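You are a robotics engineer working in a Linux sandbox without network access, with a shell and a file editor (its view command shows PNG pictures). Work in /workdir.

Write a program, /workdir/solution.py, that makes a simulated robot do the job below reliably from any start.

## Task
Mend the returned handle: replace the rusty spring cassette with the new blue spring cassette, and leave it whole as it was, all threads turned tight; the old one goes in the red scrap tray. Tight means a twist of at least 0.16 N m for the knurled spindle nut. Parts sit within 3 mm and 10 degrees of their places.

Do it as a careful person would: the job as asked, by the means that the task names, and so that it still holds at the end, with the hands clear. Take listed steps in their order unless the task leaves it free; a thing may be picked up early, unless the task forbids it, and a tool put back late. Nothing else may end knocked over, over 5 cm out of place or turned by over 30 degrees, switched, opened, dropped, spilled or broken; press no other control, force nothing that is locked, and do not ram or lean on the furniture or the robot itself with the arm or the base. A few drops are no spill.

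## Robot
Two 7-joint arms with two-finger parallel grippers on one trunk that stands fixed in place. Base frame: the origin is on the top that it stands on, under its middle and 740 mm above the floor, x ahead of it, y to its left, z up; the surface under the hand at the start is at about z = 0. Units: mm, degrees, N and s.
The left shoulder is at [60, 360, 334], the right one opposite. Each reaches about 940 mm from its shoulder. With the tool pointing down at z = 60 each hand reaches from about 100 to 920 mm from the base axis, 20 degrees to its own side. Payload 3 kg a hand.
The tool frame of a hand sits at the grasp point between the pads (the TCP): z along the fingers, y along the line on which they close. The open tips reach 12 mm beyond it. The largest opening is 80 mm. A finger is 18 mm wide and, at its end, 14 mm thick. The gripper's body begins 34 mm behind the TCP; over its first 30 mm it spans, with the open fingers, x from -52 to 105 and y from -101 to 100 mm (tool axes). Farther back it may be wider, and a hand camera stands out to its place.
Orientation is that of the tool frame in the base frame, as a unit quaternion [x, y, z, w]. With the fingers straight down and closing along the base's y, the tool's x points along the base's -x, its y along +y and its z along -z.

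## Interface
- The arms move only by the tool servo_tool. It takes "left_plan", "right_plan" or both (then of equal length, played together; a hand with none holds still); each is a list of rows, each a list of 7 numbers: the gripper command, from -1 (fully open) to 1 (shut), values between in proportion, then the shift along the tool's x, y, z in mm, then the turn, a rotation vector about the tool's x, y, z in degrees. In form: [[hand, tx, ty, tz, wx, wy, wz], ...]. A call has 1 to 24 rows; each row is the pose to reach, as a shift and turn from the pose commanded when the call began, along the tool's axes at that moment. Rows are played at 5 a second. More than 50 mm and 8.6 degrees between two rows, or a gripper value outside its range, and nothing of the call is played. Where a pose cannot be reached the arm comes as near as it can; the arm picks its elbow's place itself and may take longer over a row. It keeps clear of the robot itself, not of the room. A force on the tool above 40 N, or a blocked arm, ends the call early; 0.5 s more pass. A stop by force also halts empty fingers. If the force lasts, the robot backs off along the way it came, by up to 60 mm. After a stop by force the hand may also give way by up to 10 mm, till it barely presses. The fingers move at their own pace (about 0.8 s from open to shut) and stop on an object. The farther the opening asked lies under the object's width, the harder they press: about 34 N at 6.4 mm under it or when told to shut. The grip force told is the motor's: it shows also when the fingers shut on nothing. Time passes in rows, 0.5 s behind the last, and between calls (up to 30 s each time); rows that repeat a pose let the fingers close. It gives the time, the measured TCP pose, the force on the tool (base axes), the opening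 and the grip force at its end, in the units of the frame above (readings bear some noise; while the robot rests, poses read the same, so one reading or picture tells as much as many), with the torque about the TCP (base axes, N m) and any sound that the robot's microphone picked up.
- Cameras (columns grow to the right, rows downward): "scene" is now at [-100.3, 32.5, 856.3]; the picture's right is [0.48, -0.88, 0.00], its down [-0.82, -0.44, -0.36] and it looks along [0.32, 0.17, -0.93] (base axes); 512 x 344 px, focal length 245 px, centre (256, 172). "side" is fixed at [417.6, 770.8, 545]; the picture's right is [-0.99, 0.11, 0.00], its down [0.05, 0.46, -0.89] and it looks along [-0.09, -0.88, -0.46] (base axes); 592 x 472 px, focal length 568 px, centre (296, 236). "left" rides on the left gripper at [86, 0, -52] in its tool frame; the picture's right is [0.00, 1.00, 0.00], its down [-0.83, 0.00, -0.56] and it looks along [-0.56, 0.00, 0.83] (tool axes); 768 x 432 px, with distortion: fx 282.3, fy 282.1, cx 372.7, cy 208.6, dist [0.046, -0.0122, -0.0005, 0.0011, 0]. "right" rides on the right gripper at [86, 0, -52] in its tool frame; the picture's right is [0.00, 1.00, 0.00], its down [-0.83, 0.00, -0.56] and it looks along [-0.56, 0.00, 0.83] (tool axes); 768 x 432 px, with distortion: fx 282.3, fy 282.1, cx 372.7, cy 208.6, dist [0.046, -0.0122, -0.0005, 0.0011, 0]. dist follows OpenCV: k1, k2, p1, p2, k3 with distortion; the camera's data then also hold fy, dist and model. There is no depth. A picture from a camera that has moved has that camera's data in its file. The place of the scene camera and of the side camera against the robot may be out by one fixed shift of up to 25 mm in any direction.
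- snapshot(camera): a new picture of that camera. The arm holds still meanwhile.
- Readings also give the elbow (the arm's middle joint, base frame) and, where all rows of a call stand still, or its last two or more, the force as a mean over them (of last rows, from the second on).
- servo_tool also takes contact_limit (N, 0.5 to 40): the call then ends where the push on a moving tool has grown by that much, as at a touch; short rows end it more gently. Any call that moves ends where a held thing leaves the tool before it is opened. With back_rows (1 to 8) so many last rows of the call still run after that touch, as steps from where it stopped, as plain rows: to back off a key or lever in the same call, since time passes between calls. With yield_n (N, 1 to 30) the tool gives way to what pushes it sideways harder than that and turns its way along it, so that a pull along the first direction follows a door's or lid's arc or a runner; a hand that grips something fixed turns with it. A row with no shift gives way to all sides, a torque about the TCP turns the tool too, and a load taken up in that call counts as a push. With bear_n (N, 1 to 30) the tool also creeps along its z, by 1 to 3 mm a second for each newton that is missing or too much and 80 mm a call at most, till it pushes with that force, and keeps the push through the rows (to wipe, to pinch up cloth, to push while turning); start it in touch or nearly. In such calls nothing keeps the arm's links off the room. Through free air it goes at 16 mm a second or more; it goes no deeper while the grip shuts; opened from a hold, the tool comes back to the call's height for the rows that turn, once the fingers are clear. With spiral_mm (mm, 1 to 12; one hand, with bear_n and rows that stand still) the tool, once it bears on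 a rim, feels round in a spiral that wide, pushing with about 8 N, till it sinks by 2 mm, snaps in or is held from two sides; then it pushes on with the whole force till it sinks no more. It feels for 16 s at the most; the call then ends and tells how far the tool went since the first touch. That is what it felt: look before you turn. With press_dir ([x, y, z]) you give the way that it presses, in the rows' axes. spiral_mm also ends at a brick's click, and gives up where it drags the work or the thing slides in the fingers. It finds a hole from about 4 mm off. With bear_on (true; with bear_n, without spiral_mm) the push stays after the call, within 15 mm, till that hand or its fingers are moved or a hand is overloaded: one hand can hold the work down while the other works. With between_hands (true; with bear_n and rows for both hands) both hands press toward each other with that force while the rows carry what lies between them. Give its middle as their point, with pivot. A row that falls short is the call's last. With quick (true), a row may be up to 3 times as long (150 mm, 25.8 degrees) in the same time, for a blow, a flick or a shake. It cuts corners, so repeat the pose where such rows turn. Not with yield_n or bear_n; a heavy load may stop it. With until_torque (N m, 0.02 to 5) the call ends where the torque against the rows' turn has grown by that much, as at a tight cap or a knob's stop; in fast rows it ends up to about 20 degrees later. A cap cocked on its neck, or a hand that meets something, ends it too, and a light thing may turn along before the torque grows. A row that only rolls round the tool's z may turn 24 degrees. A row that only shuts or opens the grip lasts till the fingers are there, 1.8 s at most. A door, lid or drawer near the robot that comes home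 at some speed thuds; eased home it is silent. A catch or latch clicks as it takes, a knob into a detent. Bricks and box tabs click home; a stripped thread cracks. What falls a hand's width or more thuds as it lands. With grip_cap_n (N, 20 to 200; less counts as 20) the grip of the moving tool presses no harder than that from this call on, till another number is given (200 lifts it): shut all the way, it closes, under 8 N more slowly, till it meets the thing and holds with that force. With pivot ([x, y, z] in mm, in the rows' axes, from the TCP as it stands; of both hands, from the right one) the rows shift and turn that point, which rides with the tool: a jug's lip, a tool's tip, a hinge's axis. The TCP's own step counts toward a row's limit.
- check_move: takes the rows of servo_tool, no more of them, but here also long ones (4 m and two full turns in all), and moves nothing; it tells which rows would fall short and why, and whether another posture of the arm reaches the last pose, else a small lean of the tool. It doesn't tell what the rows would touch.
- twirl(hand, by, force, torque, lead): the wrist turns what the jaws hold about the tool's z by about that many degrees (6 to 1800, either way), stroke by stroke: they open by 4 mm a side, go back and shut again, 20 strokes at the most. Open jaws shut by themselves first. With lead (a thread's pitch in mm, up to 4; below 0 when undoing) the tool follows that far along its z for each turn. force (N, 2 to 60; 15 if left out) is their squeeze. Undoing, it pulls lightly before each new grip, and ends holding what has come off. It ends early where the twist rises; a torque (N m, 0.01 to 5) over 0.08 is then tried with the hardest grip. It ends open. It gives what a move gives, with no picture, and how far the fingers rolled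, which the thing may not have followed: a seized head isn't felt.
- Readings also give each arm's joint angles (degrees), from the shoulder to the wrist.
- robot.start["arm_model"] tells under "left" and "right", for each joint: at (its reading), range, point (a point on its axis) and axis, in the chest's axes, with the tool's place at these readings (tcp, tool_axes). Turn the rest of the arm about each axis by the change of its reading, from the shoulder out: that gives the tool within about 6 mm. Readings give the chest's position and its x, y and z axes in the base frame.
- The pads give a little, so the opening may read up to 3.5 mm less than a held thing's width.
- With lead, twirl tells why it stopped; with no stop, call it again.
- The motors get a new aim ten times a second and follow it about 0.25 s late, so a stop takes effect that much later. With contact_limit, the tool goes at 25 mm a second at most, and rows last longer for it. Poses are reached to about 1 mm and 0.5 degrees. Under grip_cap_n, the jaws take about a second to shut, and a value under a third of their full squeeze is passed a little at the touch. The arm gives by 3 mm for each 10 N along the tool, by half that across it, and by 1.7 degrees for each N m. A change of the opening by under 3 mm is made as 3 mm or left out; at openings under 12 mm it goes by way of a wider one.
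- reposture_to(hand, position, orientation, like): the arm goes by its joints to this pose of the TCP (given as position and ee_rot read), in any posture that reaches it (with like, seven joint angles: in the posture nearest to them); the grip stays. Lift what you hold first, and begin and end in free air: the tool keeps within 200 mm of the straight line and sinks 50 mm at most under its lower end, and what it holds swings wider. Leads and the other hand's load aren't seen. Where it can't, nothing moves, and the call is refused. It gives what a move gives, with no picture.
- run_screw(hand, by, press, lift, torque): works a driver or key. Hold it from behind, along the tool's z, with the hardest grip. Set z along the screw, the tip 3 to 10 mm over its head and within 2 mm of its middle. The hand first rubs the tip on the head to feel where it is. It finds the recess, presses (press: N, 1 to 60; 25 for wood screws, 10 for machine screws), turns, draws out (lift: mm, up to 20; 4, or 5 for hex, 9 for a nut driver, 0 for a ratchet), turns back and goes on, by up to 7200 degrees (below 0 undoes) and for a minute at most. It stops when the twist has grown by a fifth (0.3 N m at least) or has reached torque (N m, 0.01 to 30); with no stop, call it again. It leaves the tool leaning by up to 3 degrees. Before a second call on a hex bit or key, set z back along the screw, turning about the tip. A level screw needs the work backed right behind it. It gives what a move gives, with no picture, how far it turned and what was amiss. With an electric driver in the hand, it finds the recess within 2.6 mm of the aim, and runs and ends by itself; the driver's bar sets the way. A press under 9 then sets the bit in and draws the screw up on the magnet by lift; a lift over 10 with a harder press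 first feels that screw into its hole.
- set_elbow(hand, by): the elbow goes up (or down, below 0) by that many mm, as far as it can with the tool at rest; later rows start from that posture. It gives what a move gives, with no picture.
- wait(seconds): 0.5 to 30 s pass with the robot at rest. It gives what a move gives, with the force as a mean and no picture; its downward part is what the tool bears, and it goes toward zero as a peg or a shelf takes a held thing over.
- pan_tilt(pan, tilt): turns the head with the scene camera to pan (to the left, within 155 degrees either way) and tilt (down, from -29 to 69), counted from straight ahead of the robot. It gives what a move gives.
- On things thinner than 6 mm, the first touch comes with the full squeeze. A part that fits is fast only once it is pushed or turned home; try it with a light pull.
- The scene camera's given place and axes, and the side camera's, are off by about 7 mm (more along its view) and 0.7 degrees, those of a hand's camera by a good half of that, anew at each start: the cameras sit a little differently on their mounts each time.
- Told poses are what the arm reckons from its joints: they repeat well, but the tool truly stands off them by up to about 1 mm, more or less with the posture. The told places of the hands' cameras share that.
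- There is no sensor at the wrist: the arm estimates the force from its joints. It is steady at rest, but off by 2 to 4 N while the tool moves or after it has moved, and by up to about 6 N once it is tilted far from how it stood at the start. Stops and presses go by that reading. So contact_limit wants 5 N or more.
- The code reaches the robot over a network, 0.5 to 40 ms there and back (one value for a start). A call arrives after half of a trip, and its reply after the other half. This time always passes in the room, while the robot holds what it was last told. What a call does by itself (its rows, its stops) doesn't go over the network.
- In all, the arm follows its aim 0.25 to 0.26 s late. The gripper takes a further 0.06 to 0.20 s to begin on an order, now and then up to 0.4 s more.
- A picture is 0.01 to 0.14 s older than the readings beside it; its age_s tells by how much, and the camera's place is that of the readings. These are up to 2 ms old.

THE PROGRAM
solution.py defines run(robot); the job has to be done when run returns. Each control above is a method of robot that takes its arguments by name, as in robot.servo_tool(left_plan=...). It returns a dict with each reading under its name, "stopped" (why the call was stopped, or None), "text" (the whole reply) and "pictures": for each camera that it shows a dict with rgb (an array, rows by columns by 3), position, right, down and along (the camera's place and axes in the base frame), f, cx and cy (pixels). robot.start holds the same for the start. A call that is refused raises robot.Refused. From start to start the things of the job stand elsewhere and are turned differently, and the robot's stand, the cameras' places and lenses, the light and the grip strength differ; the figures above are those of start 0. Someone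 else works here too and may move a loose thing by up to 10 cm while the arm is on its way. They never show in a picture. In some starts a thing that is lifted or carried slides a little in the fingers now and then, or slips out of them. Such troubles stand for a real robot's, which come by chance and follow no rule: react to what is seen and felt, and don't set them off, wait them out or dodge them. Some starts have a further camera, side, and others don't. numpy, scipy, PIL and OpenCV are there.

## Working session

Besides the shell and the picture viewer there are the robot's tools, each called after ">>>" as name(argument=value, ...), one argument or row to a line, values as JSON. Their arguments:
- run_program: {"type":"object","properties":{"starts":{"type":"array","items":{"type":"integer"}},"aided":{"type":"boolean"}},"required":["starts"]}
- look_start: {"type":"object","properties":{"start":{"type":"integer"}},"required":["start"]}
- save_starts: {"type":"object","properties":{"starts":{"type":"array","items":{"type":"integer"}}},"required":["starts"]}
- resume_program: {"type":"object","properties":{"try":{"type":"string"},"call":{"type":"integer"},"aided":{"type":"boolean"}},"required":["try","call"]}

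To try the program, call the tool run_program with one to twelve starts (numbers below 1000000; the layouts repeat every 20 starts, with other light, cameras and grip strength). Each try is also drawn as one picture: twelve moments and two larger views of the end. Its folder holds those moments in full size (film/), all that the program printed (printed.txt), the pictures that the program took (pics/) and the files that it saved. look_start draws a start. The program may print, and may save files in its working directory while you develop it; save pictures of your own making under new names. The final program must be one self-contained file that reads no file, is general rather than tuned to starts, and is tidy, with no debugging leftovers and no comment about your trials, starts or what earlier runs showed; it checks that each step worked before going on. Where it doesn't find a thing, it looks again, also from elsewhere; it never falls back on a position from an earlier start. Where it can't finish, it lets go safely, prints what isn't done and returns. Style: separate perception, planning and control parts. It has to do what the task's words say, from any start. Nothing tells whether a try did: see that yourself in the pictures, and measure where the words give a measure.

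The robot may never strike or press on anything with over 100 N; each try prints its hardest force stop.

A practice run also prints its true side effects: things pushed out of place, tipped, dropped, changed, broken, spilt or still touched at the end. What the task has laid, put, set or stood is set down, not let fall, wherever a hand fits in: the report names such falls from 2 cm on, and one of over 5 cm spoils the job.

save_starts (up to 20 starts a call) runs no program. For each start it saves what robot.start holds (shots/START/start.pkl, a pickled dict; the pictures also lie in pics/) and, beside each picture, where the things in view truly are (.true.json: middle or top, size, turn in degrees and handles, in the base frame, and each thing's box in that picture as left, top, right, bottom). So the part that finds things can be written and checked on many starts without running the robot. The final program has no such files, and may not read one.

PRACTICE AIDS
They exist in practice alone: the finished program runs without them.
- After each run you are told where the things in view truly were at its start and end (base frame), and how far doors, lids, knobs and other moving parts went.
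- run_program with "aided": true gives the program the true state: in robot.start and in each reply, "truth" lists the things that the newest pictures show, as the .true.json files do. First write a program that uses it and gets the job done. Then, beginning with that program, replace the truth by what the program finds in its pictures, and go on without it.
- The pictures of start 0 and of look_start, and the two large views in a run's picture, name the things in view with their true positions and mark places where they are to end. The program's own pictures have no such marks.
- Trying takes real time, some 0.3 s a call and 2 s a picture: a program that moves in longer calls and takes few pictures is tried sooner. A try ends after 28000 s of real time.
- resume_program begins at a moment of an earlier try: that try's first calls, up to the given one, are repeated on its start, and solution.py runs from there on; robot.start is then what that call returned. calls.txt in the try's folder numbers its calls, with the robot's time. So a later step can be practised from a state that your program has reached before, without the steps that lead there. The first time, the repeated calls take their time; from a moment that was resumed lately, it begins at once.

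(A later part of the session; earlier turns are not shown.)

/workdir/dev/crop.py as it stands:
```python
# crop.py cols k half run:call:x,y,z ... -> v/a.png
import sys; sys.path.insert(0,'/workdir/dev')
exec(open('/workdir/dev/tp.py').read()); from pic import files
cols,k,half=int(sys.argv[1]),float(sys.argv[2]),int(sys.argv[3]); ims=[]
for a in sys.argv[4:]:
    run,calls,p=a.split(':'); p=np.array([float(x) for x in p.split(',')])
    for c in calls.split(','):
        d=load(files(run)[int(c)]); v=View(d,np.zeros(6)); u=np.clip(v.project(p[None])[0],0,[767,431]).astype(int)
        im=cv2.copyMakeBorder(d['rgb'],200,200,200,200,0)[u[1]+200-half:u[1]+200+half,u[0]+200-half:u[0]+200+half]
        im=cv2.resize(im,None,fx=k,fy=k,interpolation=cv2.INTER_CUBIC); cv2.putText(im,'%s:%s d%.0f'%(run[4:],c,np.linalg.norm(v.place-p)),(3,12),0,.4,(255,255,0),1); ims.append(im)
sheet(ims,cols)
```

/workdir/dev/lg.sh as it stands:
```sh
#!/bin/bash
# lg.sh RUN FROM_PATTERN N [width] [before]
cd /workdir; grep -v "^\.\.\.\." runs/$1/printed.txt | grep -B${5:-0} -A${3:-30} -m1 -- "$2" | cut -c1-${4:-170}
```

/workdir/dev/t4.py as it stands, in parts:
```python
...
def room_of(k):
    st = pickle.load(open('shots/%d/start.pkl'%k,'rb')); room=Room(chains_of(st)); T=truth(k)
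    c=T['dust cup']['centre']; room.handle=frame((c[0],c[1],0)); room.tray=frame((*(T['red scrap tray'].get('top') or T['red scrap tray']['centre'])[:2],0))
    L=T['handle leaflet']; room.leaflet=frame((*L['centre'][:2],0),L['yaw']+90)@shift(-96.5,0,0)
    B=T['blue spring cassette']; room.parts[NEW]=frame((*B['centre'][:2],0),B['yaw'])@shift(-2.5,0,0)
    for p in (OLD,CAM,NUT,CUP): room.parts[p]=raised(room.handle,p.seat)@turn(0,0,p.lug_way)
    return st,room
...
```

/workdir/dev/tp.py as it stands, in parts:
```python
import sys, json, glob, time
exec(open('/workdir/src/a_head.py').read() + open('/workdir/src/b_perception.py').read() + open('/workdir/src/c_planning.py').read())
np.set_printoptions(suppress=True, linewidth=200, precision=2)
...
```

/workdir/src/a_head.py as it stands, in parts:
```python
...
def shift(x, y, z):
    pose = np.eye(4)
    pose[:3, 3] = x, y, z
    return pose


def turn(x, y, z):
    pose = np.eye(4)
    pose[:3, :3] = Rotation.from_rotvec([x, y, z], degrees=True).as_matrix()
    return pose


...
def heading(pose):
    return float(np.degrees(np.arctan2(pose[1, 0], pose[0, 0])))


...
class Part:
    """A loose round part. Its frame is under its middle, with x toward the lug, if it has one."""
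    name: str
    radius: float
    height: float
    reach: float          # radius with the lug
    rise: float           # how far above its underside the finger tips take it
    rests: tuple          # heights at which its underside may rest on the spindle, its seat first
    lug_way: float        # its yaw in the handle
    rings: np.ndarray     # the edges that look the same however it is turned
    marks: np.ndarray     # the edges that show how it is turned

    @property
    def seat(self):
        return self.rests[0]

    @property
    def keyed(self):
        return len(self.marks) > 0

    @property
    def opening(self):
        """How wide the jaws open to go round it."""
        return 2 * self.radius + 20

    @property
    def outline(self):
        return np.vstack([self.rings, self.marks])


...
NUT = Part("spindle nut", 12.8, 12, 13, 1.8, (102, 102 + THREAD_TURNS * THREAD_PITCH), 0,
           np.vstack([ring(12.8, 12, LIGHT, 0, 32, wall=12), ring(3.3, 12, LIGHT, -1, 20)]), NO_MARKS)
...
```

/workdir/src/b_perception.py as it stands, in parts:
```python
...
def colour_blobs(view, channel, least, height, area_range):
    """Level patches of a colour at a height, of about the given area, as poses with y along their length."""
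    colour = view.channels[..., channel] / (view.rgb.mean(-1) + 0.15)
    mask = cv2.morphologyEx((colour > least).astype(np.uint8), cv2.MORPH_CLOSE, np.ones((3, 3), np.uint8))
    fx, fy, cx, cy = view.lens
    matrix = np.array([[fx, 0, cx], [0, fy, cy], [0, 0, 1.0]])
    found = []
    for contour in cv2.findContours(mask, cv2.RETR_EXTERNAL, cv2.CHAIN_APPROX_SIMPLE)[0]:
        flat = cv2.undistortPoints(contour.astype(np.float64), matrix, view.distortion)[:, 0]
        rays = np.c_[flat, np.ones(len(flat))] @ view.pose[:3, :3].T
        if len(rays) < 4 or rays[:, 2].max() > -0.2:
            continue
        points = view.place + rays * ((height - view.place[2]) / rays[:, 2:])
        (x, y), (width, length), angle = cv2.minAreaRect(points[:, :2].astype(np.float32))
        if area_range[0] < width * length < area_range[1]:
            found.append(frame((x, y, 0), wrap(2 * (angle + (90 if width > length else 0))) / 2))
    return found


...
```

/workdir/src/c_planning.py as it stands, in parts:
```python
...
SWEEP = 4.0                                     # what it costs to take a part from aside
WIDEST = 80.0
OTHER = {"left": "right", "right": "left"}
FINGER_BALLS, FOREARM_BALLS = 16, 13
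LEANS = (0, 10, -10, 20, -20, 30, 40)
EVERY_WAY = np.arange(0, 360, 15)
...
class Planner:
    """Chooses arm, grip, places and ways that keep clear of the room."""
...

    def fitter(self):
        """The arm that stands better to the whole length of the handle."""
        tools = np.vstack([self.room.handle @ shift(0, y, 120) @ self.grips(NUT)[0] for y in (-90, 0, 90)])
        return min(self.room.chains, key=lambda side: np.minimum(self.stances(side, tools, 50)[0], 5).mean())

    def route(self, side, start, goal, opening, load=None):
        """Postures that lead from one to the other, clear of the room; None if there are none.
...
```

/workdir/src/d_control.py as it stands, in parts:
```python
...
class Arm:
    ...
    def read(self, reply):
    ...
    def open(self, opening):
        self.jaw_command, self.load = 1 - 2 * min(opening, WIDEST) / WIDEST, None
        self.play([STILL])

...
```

View /workdir/v/a.png

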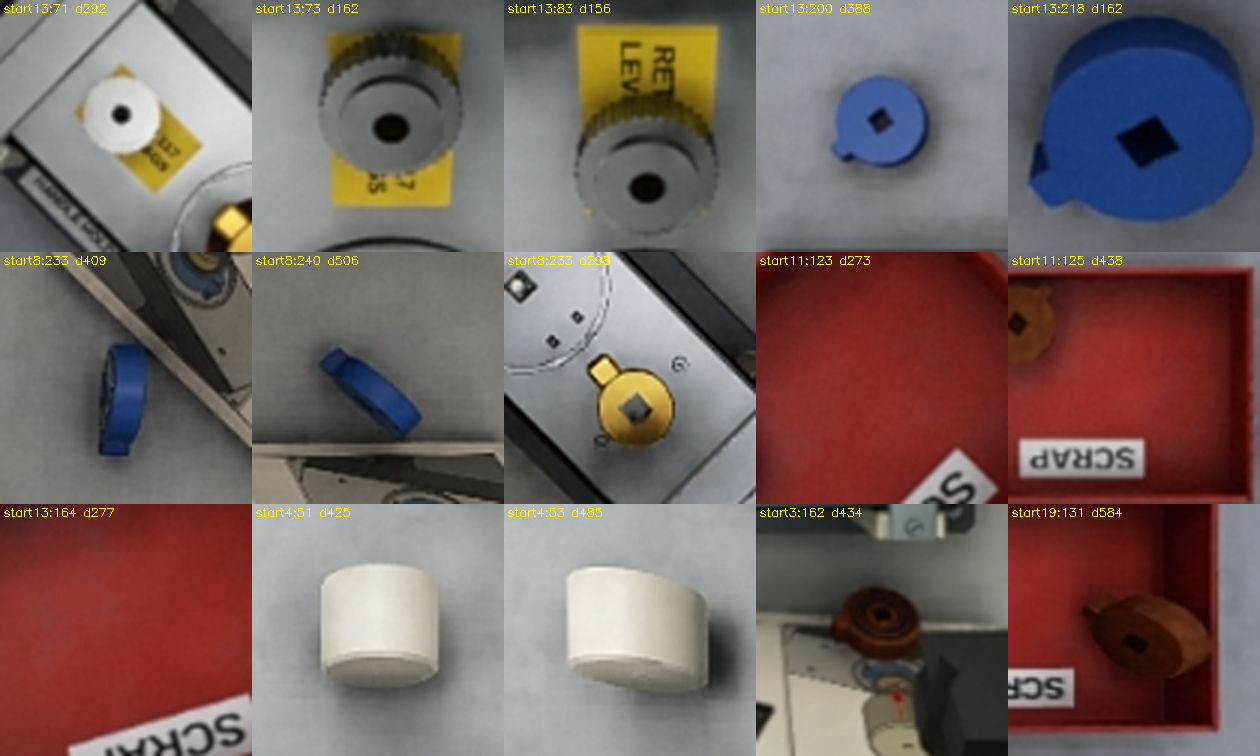

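```bash
cd /workdir && grep -h "look.*stop" runs/026_start8/printed.txt | cut -c1-110 | head -4; grep -h "find stop\|find spindle n 12" -B1 runs/026_start19/printed.txt | cut -c1-130 | tail -22; python3 dev/crop.py 5 3.4 37 026_start8:124,126,138:248,-120,85 026_start19:83,85,96:297,-14,85 026_start19:68:300,84,86 026_start13:85:300,-66,86 026_start1:88,91,93:302,-3,108 026_start13:98,100,102:300,-165,86 026_start13:73:299,-53,86
```

```text
   #233 look left {'blue': ([431.0, -16.0, 17.0], -137.0, 90), 'stop': ([248.0, -124.0, 85.0], -95.0, 180)}
   #235 look left {'blue': ([431.0, -16.0, 17.0], -137.0, 90), 'stop': ([248.0, -124.0, 85.0], -95.0, 180)}
   #237 look left {'blue': ([431.0, -16.0, 17.0], -137.0, 90), 'stop': ([248.0, -124.0, 85.0], -95.0, 180)}
   #240 look left {'blue': ([431.0, -16.0, 17.0], -137.0, 90), 'stop': ([248.0, -124.0, 85.0], -95.0, 180)}
  find spindle n 12 (299.9 84.7 80.0 y0.0 t0.0) share 0.79 TRUE [299.0, 84.0, 86.0] y-170.0 t0
--
   #79 look right 
  find spindle n 12 (300.6 83.3 80.0 y-0.2 t0.0) share 0.81 TRUE [300.0, 83.0, 86.0] y-169.0 t0
--
   #91 look right {'stop': ([297.0, -12.0, 86.0], -96.0, 6)}
  find stop cam 520 (484.2 172.4 0.0 y162.7 t0.0) share 0.38 TRUE [297.0, -12.0, 86.0] y-96.0 t6
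  find stop cam 520 (350.8 -87.4 8.0 y84.1 t0.0) share 0.32 TRUE [297.0, -12.0, 86.0] y-96.0 t6
--
   #93 look right {'stop': ([297.0, -12.0, 86.0], -96.0, 6)}
  find stop cam 520 (334.7 342.6 4.0 y55.4 t0.0) share 0.35 TRUE [297.0, -12.0, 86.0] y-96.0 t6
  find stop cam 520 (281.4 147.5 8.0 y27.2 t0.0) share 0.41 TRUE [297.0, -12.0, 86.0] y-96.0 t6
  find stop cam 520 (297.0 -17.4 80.0 y84.1 t0.0) share 0.73 TRUE [297.0, -12.0, 86.0] y-96.0 t6
--
   #95 look right {'stop': ([297.0, -12.0, 86.0], -96.0, 6)}
  find stop cam 12 (297.4 -13.6 80.0 y84.7 t0.0) share 0.62 TRUE [297.0, -12.0, 86.0] y-96.0 t6
--
   #97 look right {'stop': ([297.0, -12.0, 86.0], -96.0, 6)}
  find stop cam 12 (296.8 -13.4 80.0 y84.7 t0.0) share 0.62 TRUE [297.0, -12.0, 86.0] y-96.0 t6
--
   #107 look right 
  find stop cam 12 (300.1 -31.6 80.0 y88.5 t0.0) share 0.82 TRUE [300.0, -27.0, 85.0] y-92.0 t0Traceback (most recent call last):
  File "/workdir/dev/crop.py", line 8, in <module>
    d=load(files(run)[int(c)]); v=View(d,np.zeros(6)); u=np.clip(v.project(p[None])[0],0,[767,431]).astype(int)
           ~~~~~~~~~~^^^^^^^^
KeyError: 83
```

```bash
cd /workdir && grep -h "look" runs/026_start13/printed.txt | awk '{print $1}' | tr '\n' ' '; python3 dev/crop.py 5 3.4 37 026_start8:124,126,138:248,-120,85 026_start19:91,95,107:297,-18,85 026_start19:79:300,84,86 026_start13:83:300,-66,86 026_start1:88,91,93,95:302,-3,108  026_start13:71,73:299,-53,86 026_start8:71:249,-15,86
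```

```text
#8 #10 #19 #22 #25 #27 #29 #31 #41 #43 #53 #56 #71 #73 #83 #85 #95 #97 #99 #109 #111 #113 #122 #124 #126 #128 #130 #132 #142 #144 #153 #155 #164 #168 #177 #182 #188 #190 #200 #202 #204 #207 #210 #212 #214 #218 #227 #229 #232 #235 #238 #240 #242 #245 #254 #256 #259 #262 #265 #267 #269 
```

View /workdir/v/a.png

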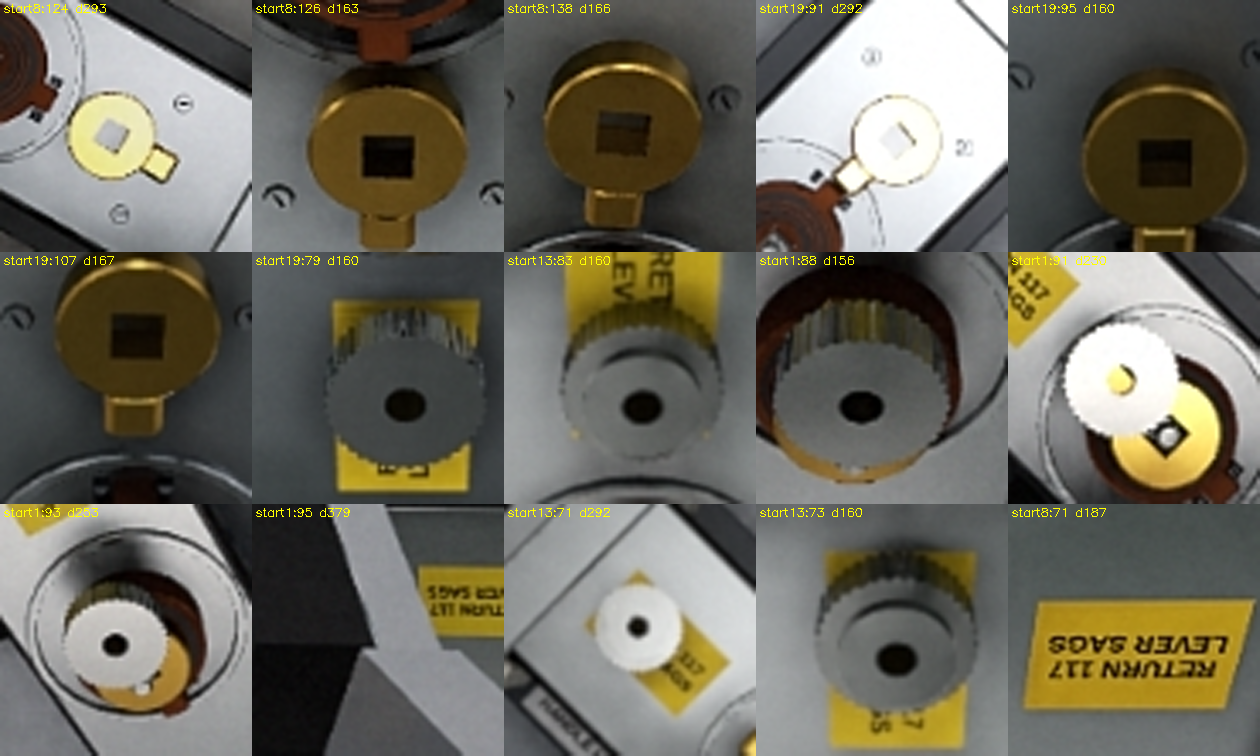

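```bash
cd /workdir && dev/lg.sh 026_start8 "#121 " 30 150 0 | grep -v "repos\|servo" ; grep -n "look" runs/026_start8/printed.txt | sed -n '26,48p' | cut -c1-100 | tr -s ' ' | tr '\n' ' '; ls runs/026_start8/pics | tail -4; grep -c "" runs/026_start8/calls.txt; grep -n "forced\|slipped" runs/026_start8/printed.txt | cut -c1-60
```

```text
   #124 look left 
  find stop cam 520 (250.6 -114.9 80.0 y-90.6 t0.0) share 1.00 
  spindle stop cam (249.7 -69.8 93.0 y-95.1 t0.0) dz 0.0 share 0.38 
LANDED stop cam [] found (array([  1., -45.,  80.]), 0)
  leg stop cam ('left', '(250.6 -114.9 93.8 y-90.6 t0.0)', 'aside 0', 'direct', 'cost 0.8') 8.4s
   #126 look left 
  find stop cam 12 (250.8 -115.3 80.0 y-91.4 t0.0) share 0.89 
   #138 look left 
  find stop cam 12 (248.2 -129.0 80.0 y85.8 t0.0) share 0.88 
Done: take off the stop cam
  leg rusty spr ('left', '(249.7 -74.3 98.8 y-89.9 t30.0)', 'aside 0', 'direct', 'cost 5.4') 2.2s
   #141 look left 
  spindle rusty spr (249.7 -69.8 80.0 y-89.2 t0.0) dz 0.0 share 0.91 
207: #150 look left  212: #152 look left  225: #162 look left  231: #164 look left  239: #171 look left  245: #176 look left  254: #181 look left  257: #183 look left  270: #193 look left  276: #196 look left  289: #206 look left  295: #209 look left  309: #220 look left  315: #223 look left  328: #233 look left {'blue': ([431.0, -16.0, 17.0], -137.0, 90), 'stop': ([248.0, -124.0, 85.0], - 331: #235 look left {'blue': ([431.0, -16.0, 17.0], -137.0, 90), 'stop': ([248.0, -124.0, 85.0], - 334: #237 look left {'blue': ([431.0, -16.0, 17.0], -137.0, 90), 'stop': ([248.0, -124.0, 85.0], - 339: #240 look left {'blue': ([431.0, -16.0, 17.0], -137.0, 90), 'stop': ([248.0, -124.0, 85.0], - 343: #243 look left {'blue': ([431.0, -16.0, 17.0], -137.0, 90), 'stop': ([248.0, -124.0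, 85.0], - 347: #245 look left {'blue': ([431.0, -16.0, 17.0], -137.0, 90), 'stop': ([248.0, -124.0, 85.0], - 352: #247 look left {'blue': ([431.0, -16.0, 17.0], -137.0, 90), 'stop': ([248.0, -124.0, 85.0], - 278_left.json
278_left.png
280_left.json
280_left.png
252
44:The dust cup: it has slipped out of the fingers. Trying a
66:The dust cup: forced drop. Trying again.
108:The spindle nut: forced drop. Trying again.
147:The stop cam: forced drop. Trying again.
166:The stop cam: forced drop. Trying again.
204:The rusty spring cassette: forced drop. Trying again.
221:The rusty spring cassette: forced drop. Trying again.
266:The blue spring cassette: forced drop. Trying again.
285:The blue spring cassette: forced drop. Trying again.
304:The blue spring cassette: forced drop. Trying again.
324:The blue spring cassette: forced drop. Trying again.
```

```bash
cd /workdir && cp -r src /tmp/src_026 && python3 - <<'E'
p='src/a_head.py'; s=open(p).read()
s=s.replace('''    @property
    def outline(self):
        return np.vstack([self.rings, self.marks])
''','''    @property
    def outline(self):
        return np.vstack([self.rings, self.marks])

    @property
    def flip(self):
        """From its frame to the frame that it seems to have when it lies upside down, and back."""
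        return shift(0, 0, self.height) @ turn(180, 0, 0)
''')
open(p,'w').write(s)
p='src/c_planning.py'; s=open(p).read()
s=s.replace('''    def fitter(self):''','''    def meeting(self, giver, part, grip):
        """How the giver passes an upside down part to the other hand, in the air and with the jaws crossed.

        Returns the new grip, and for each arm its tool pose and the posture from which it goes there.
        """
        toward_giver = np.sign(self.room.chains[giver].shoulder[1])
        places = np.array([shift(*MEETING) @ turn(-90 * toward_giver, 0, 0) @ turn(0, 0, roll) for roll in EVERY_WAY])
        places = np.vstack([places, places])
        yaws = heading(part.flip @ grip) + np.repeat([-90, 90], len(EVERY_WAY))
        grips = self.grips(part, 0, True, yaws)[0]
        tools = {giver: places @ grip, OTHER[giver]: places @ part.flip @ grips}
        stances = {side: self.stances(side, tools[side], WIDEST) for side in tools}
        best = np.argmin(sum(costs for costs, _ in stances.values()))
        return grips[best], {side: (tools[side][best], stances[side][1][best]) for side in tools}

    def fitter(self):''')
s=s.replace("WIDEST = 80.0\n","WIDEST = 80.0\nMEETING = (360.0, 0.0, 390.0)                   # where one hand passes a part to the other\n")
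open(p,'w').write(s)
E
cat > dev/t12.py <<'E'
exec(open('/workdir/dev/t4.py').read().split("if __name__")[0])
for k in (2,16):
  st,room=room_of(k); P=Planner(room)
  for MEETING in ((360,0,390),(320,0,390),(400,0,420),(300,0,330)):
    for giver in ('left','right'):
        grip=P.grips(NUT)[0][0]; g,m=P.meeting(giver,NUT,grip)
        print(k,MEETING,giver,[(s,round(P.stances(s,m[s][0][None],80)[0][0],1),m[s][1].round(),m[s][0][:3,0].round(1), (lambda w: w and len(w))(P.route(s,room.parking[s],m[s][1],80))) for s in m])
E
python3 dev/t12.py | sed 's/array//g; s/np.float64//g; s/  */ /g'
```

```text
2 (360, 0, 390) left [('left', (2.3), ([ 28., -32., -12., 164., 98., 72., -14.]), ([-0.9, -0. , 0.5]), 1), ('right', (1.9), ([ 31., -31., -12., 163., 100., 71., 75.]), ([0.5, 0. , 0.9]), 1)]
2 (360, 0, 390) right [('right', (2.3), ([ 28., -32., -12., 164., 98., 72., 76.]), ([0.5, 0. , 0.9]), 1), ('left', (1.9), ([ 30., -31., -12., 163., 100., 71., -15.]), ([-0.9, -0. , 0.5]), 1)]
2 (320, 0, 390) left [('left', (inf), ([0., 0., 0., 0., 0., 0., 0.]), ([-1., -0., -0.]), 1), ('right', (inf), ([0., 0., 0., 0., 0., 0., 0.]), ([-0., 0., -1.]), 1)]
2 (320, 0, 390) right [('right', (inf), ([0., 0., 0., 0., 0., 0., 0.]), ([-1., 0., -0.]), 1), ('left', (inf), ([0., 0., 0., 0., 0., 0., 0.]), ([-0., 0., 1.]), 1)]
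2 (400, 0, 420) left [('left', (0.0), ([ 24., -28., -10., 156., 96., 75., -40.]), ([-1., -0., -0.]), 1), ('right', (0.0), ([ 26., -27., -9., 155., 98., 74., -131.]), ([-0., 0., -1.]), 1)]
2 (400, 0, 420) right [('right', (0.0), ([ 24., -28., -10., 156., 96., 75., -40.]), ([-1., 0., -0.]), 1), ('left', (0.0), ([ 26., -27., -9., 155., 98., 74., 49.]), ([-0., 0., 1.]), 1)]
2 (300, 0, 330) left [('left', (inf), ([0., 0., 0., 0., 0., 0., 0.]), ([-1., -0., -0.]), 1), ('right', (inf), ([0., 0., 0., 0., 0., 0., 0.]), ([-0., 0., -1.]), 1)]
2 (300, 0, 330) right [('right', (inf), ([0., 0., 0., 0., 0., 0., 0.]), ([-1., 0., -0.]), 1), ('left', (inf), ([0., 0., 0., 0., 0., 0., 0.]), ([-0., 0., 1.]), 1)]
16 (360, 0, 390) left [('left', (2.3), ([ 28., -32., -12., 164., 98., 72., -59.]), ([-1. , -0. , -0.3]), 1), ('right', (1.9), ([ 30., -31., -12., 163., 100., 71., -150.]), ([ 0.3, 0. , -1. ]), 1)]
16 (360, 0, 390) right [('right', (2.3), ([ 28., -32., -12., 164., 98., 72., -164.]), ([ 0.5, -0. , -0.9]), 1), ('left', (1.9), ([ 31., -31., -12., 163., 100., 71., -75.]), ([-0.9, -0. , -0.5]), 1)]
16 (320, 0, 390) left [('left', (inf), ([0., 0., 0., 0., 0., 0., 0.]), ([-1., -0., -0.]), 1), ('right', (inf), ([0., 0., 0., 0., 0., 0., 0.]), ([-0., 0., -1.]), 1)]
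16 (320, 0, 390) right [('right', (inf), ([0., 0., 0., 0., 0., 0., 0.]), ([-1., 0., -0.]), 1), ('left', (inf), ([0., 0., 0., 0., 0., 0., 0.]), ([-0., 0., 1.]), 1)]
16 (400, 0, 420) left [('left', (0.0), ([ 24., -28., -10., 156., 96., 75., -40.]), ([-1., -0., -0.]), 1), ('right', (0.0), ([ 26., -27., -9., 155., 98., 74., -131.]), ([-0., 0., -1.]), 1)]
16 (400, 0, 420) right [('right', (0.0), ([ 24., -28., -10., 156., 96., 75., -40.]), ([-1., 0., -0.]), 1), ('left', (0.0), ([ 26., -27., -9., 155., 98., 74., 49.]), ([-0., 0., 1.]), 1)]
16 (300, 0, 330) left [('left', (inf), ([0., 0., 0., 0., 0., 0., 0.]), ([-1., -0., -0.]), 1), ('right', (inf), ([0., 0., 0., 0., 0., 0., 0.]), ([-0., 0., -1.]), 1)]
16 (300, 0, 330) right [('right', (inf), ([0., 0., 0., 0., 0., 0., 0.]), ([-1., 0., -0.]), 1), ('left', (inf), ([0., 0., 0., 0., 0., 0., 0.]), ([-0., 0., 1.]), 1)]
```

```bash
cd /workdir; ls; wc -l src/*.py dev/*.py; cat dev/mk.sh
```

```text
__pycache__
dev
pics
runs
shots
solution.py
src
start0
v
   207 src/a_head.py
   262 src/b_perception.py
   477 src/c_planning.py
   527 src/d_control.py
    52 dev/ba.py
    62 dev/base.py
    11 dev/crop.py
    49 dev/drops.py
    15 dev/e1.py
    25 dev/e10.py
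    15 dev/e11.py
    26 dev/e2.py
     8 dev/e3.py
    24 dev/e4.py
     9 dev/e5.py
    24 dev/e6.py
    11 dev/e7.py
     7 dev/e8.py
    23 dev/e9.py
    69 dev/hooks.py
    22 dev/kin.py
     9 dev/m2.py
    25 dev/m3.py
    21 dev/m4.py
    15 dev/meas.py
    10 dev/mont.py
    16 dev/pic.py
    16 dev/t1.py
     5 dev/t10.py
    28 dev/t11.py
     7 dev/t12.py
    13 dev/t2.py
     9 dev/t3.py
    27 dev/t4.py
    15 dev/t5.py
    18 dev/t6.py
    14 dev/t7.py
    19 dev/t8.py
    32 dev/t9.py
    23 dev/tp.py
    17 dev/x1.py
    41 dev/x2.py
    29 dev/x3.py
  2334 total
#!/bin/bash
# mk.sh [final | extra dev files]
cd /workdir
if [ "$1" = final ]; then cat src/*.py > solution.py; else cat src/*.py dev/hooks.py "$@" > solution.py; fi
python3 -m py_compile solution.py && python3 -m pyflakes solution.py 2>/dev/null | head; wc -l solution.py
```

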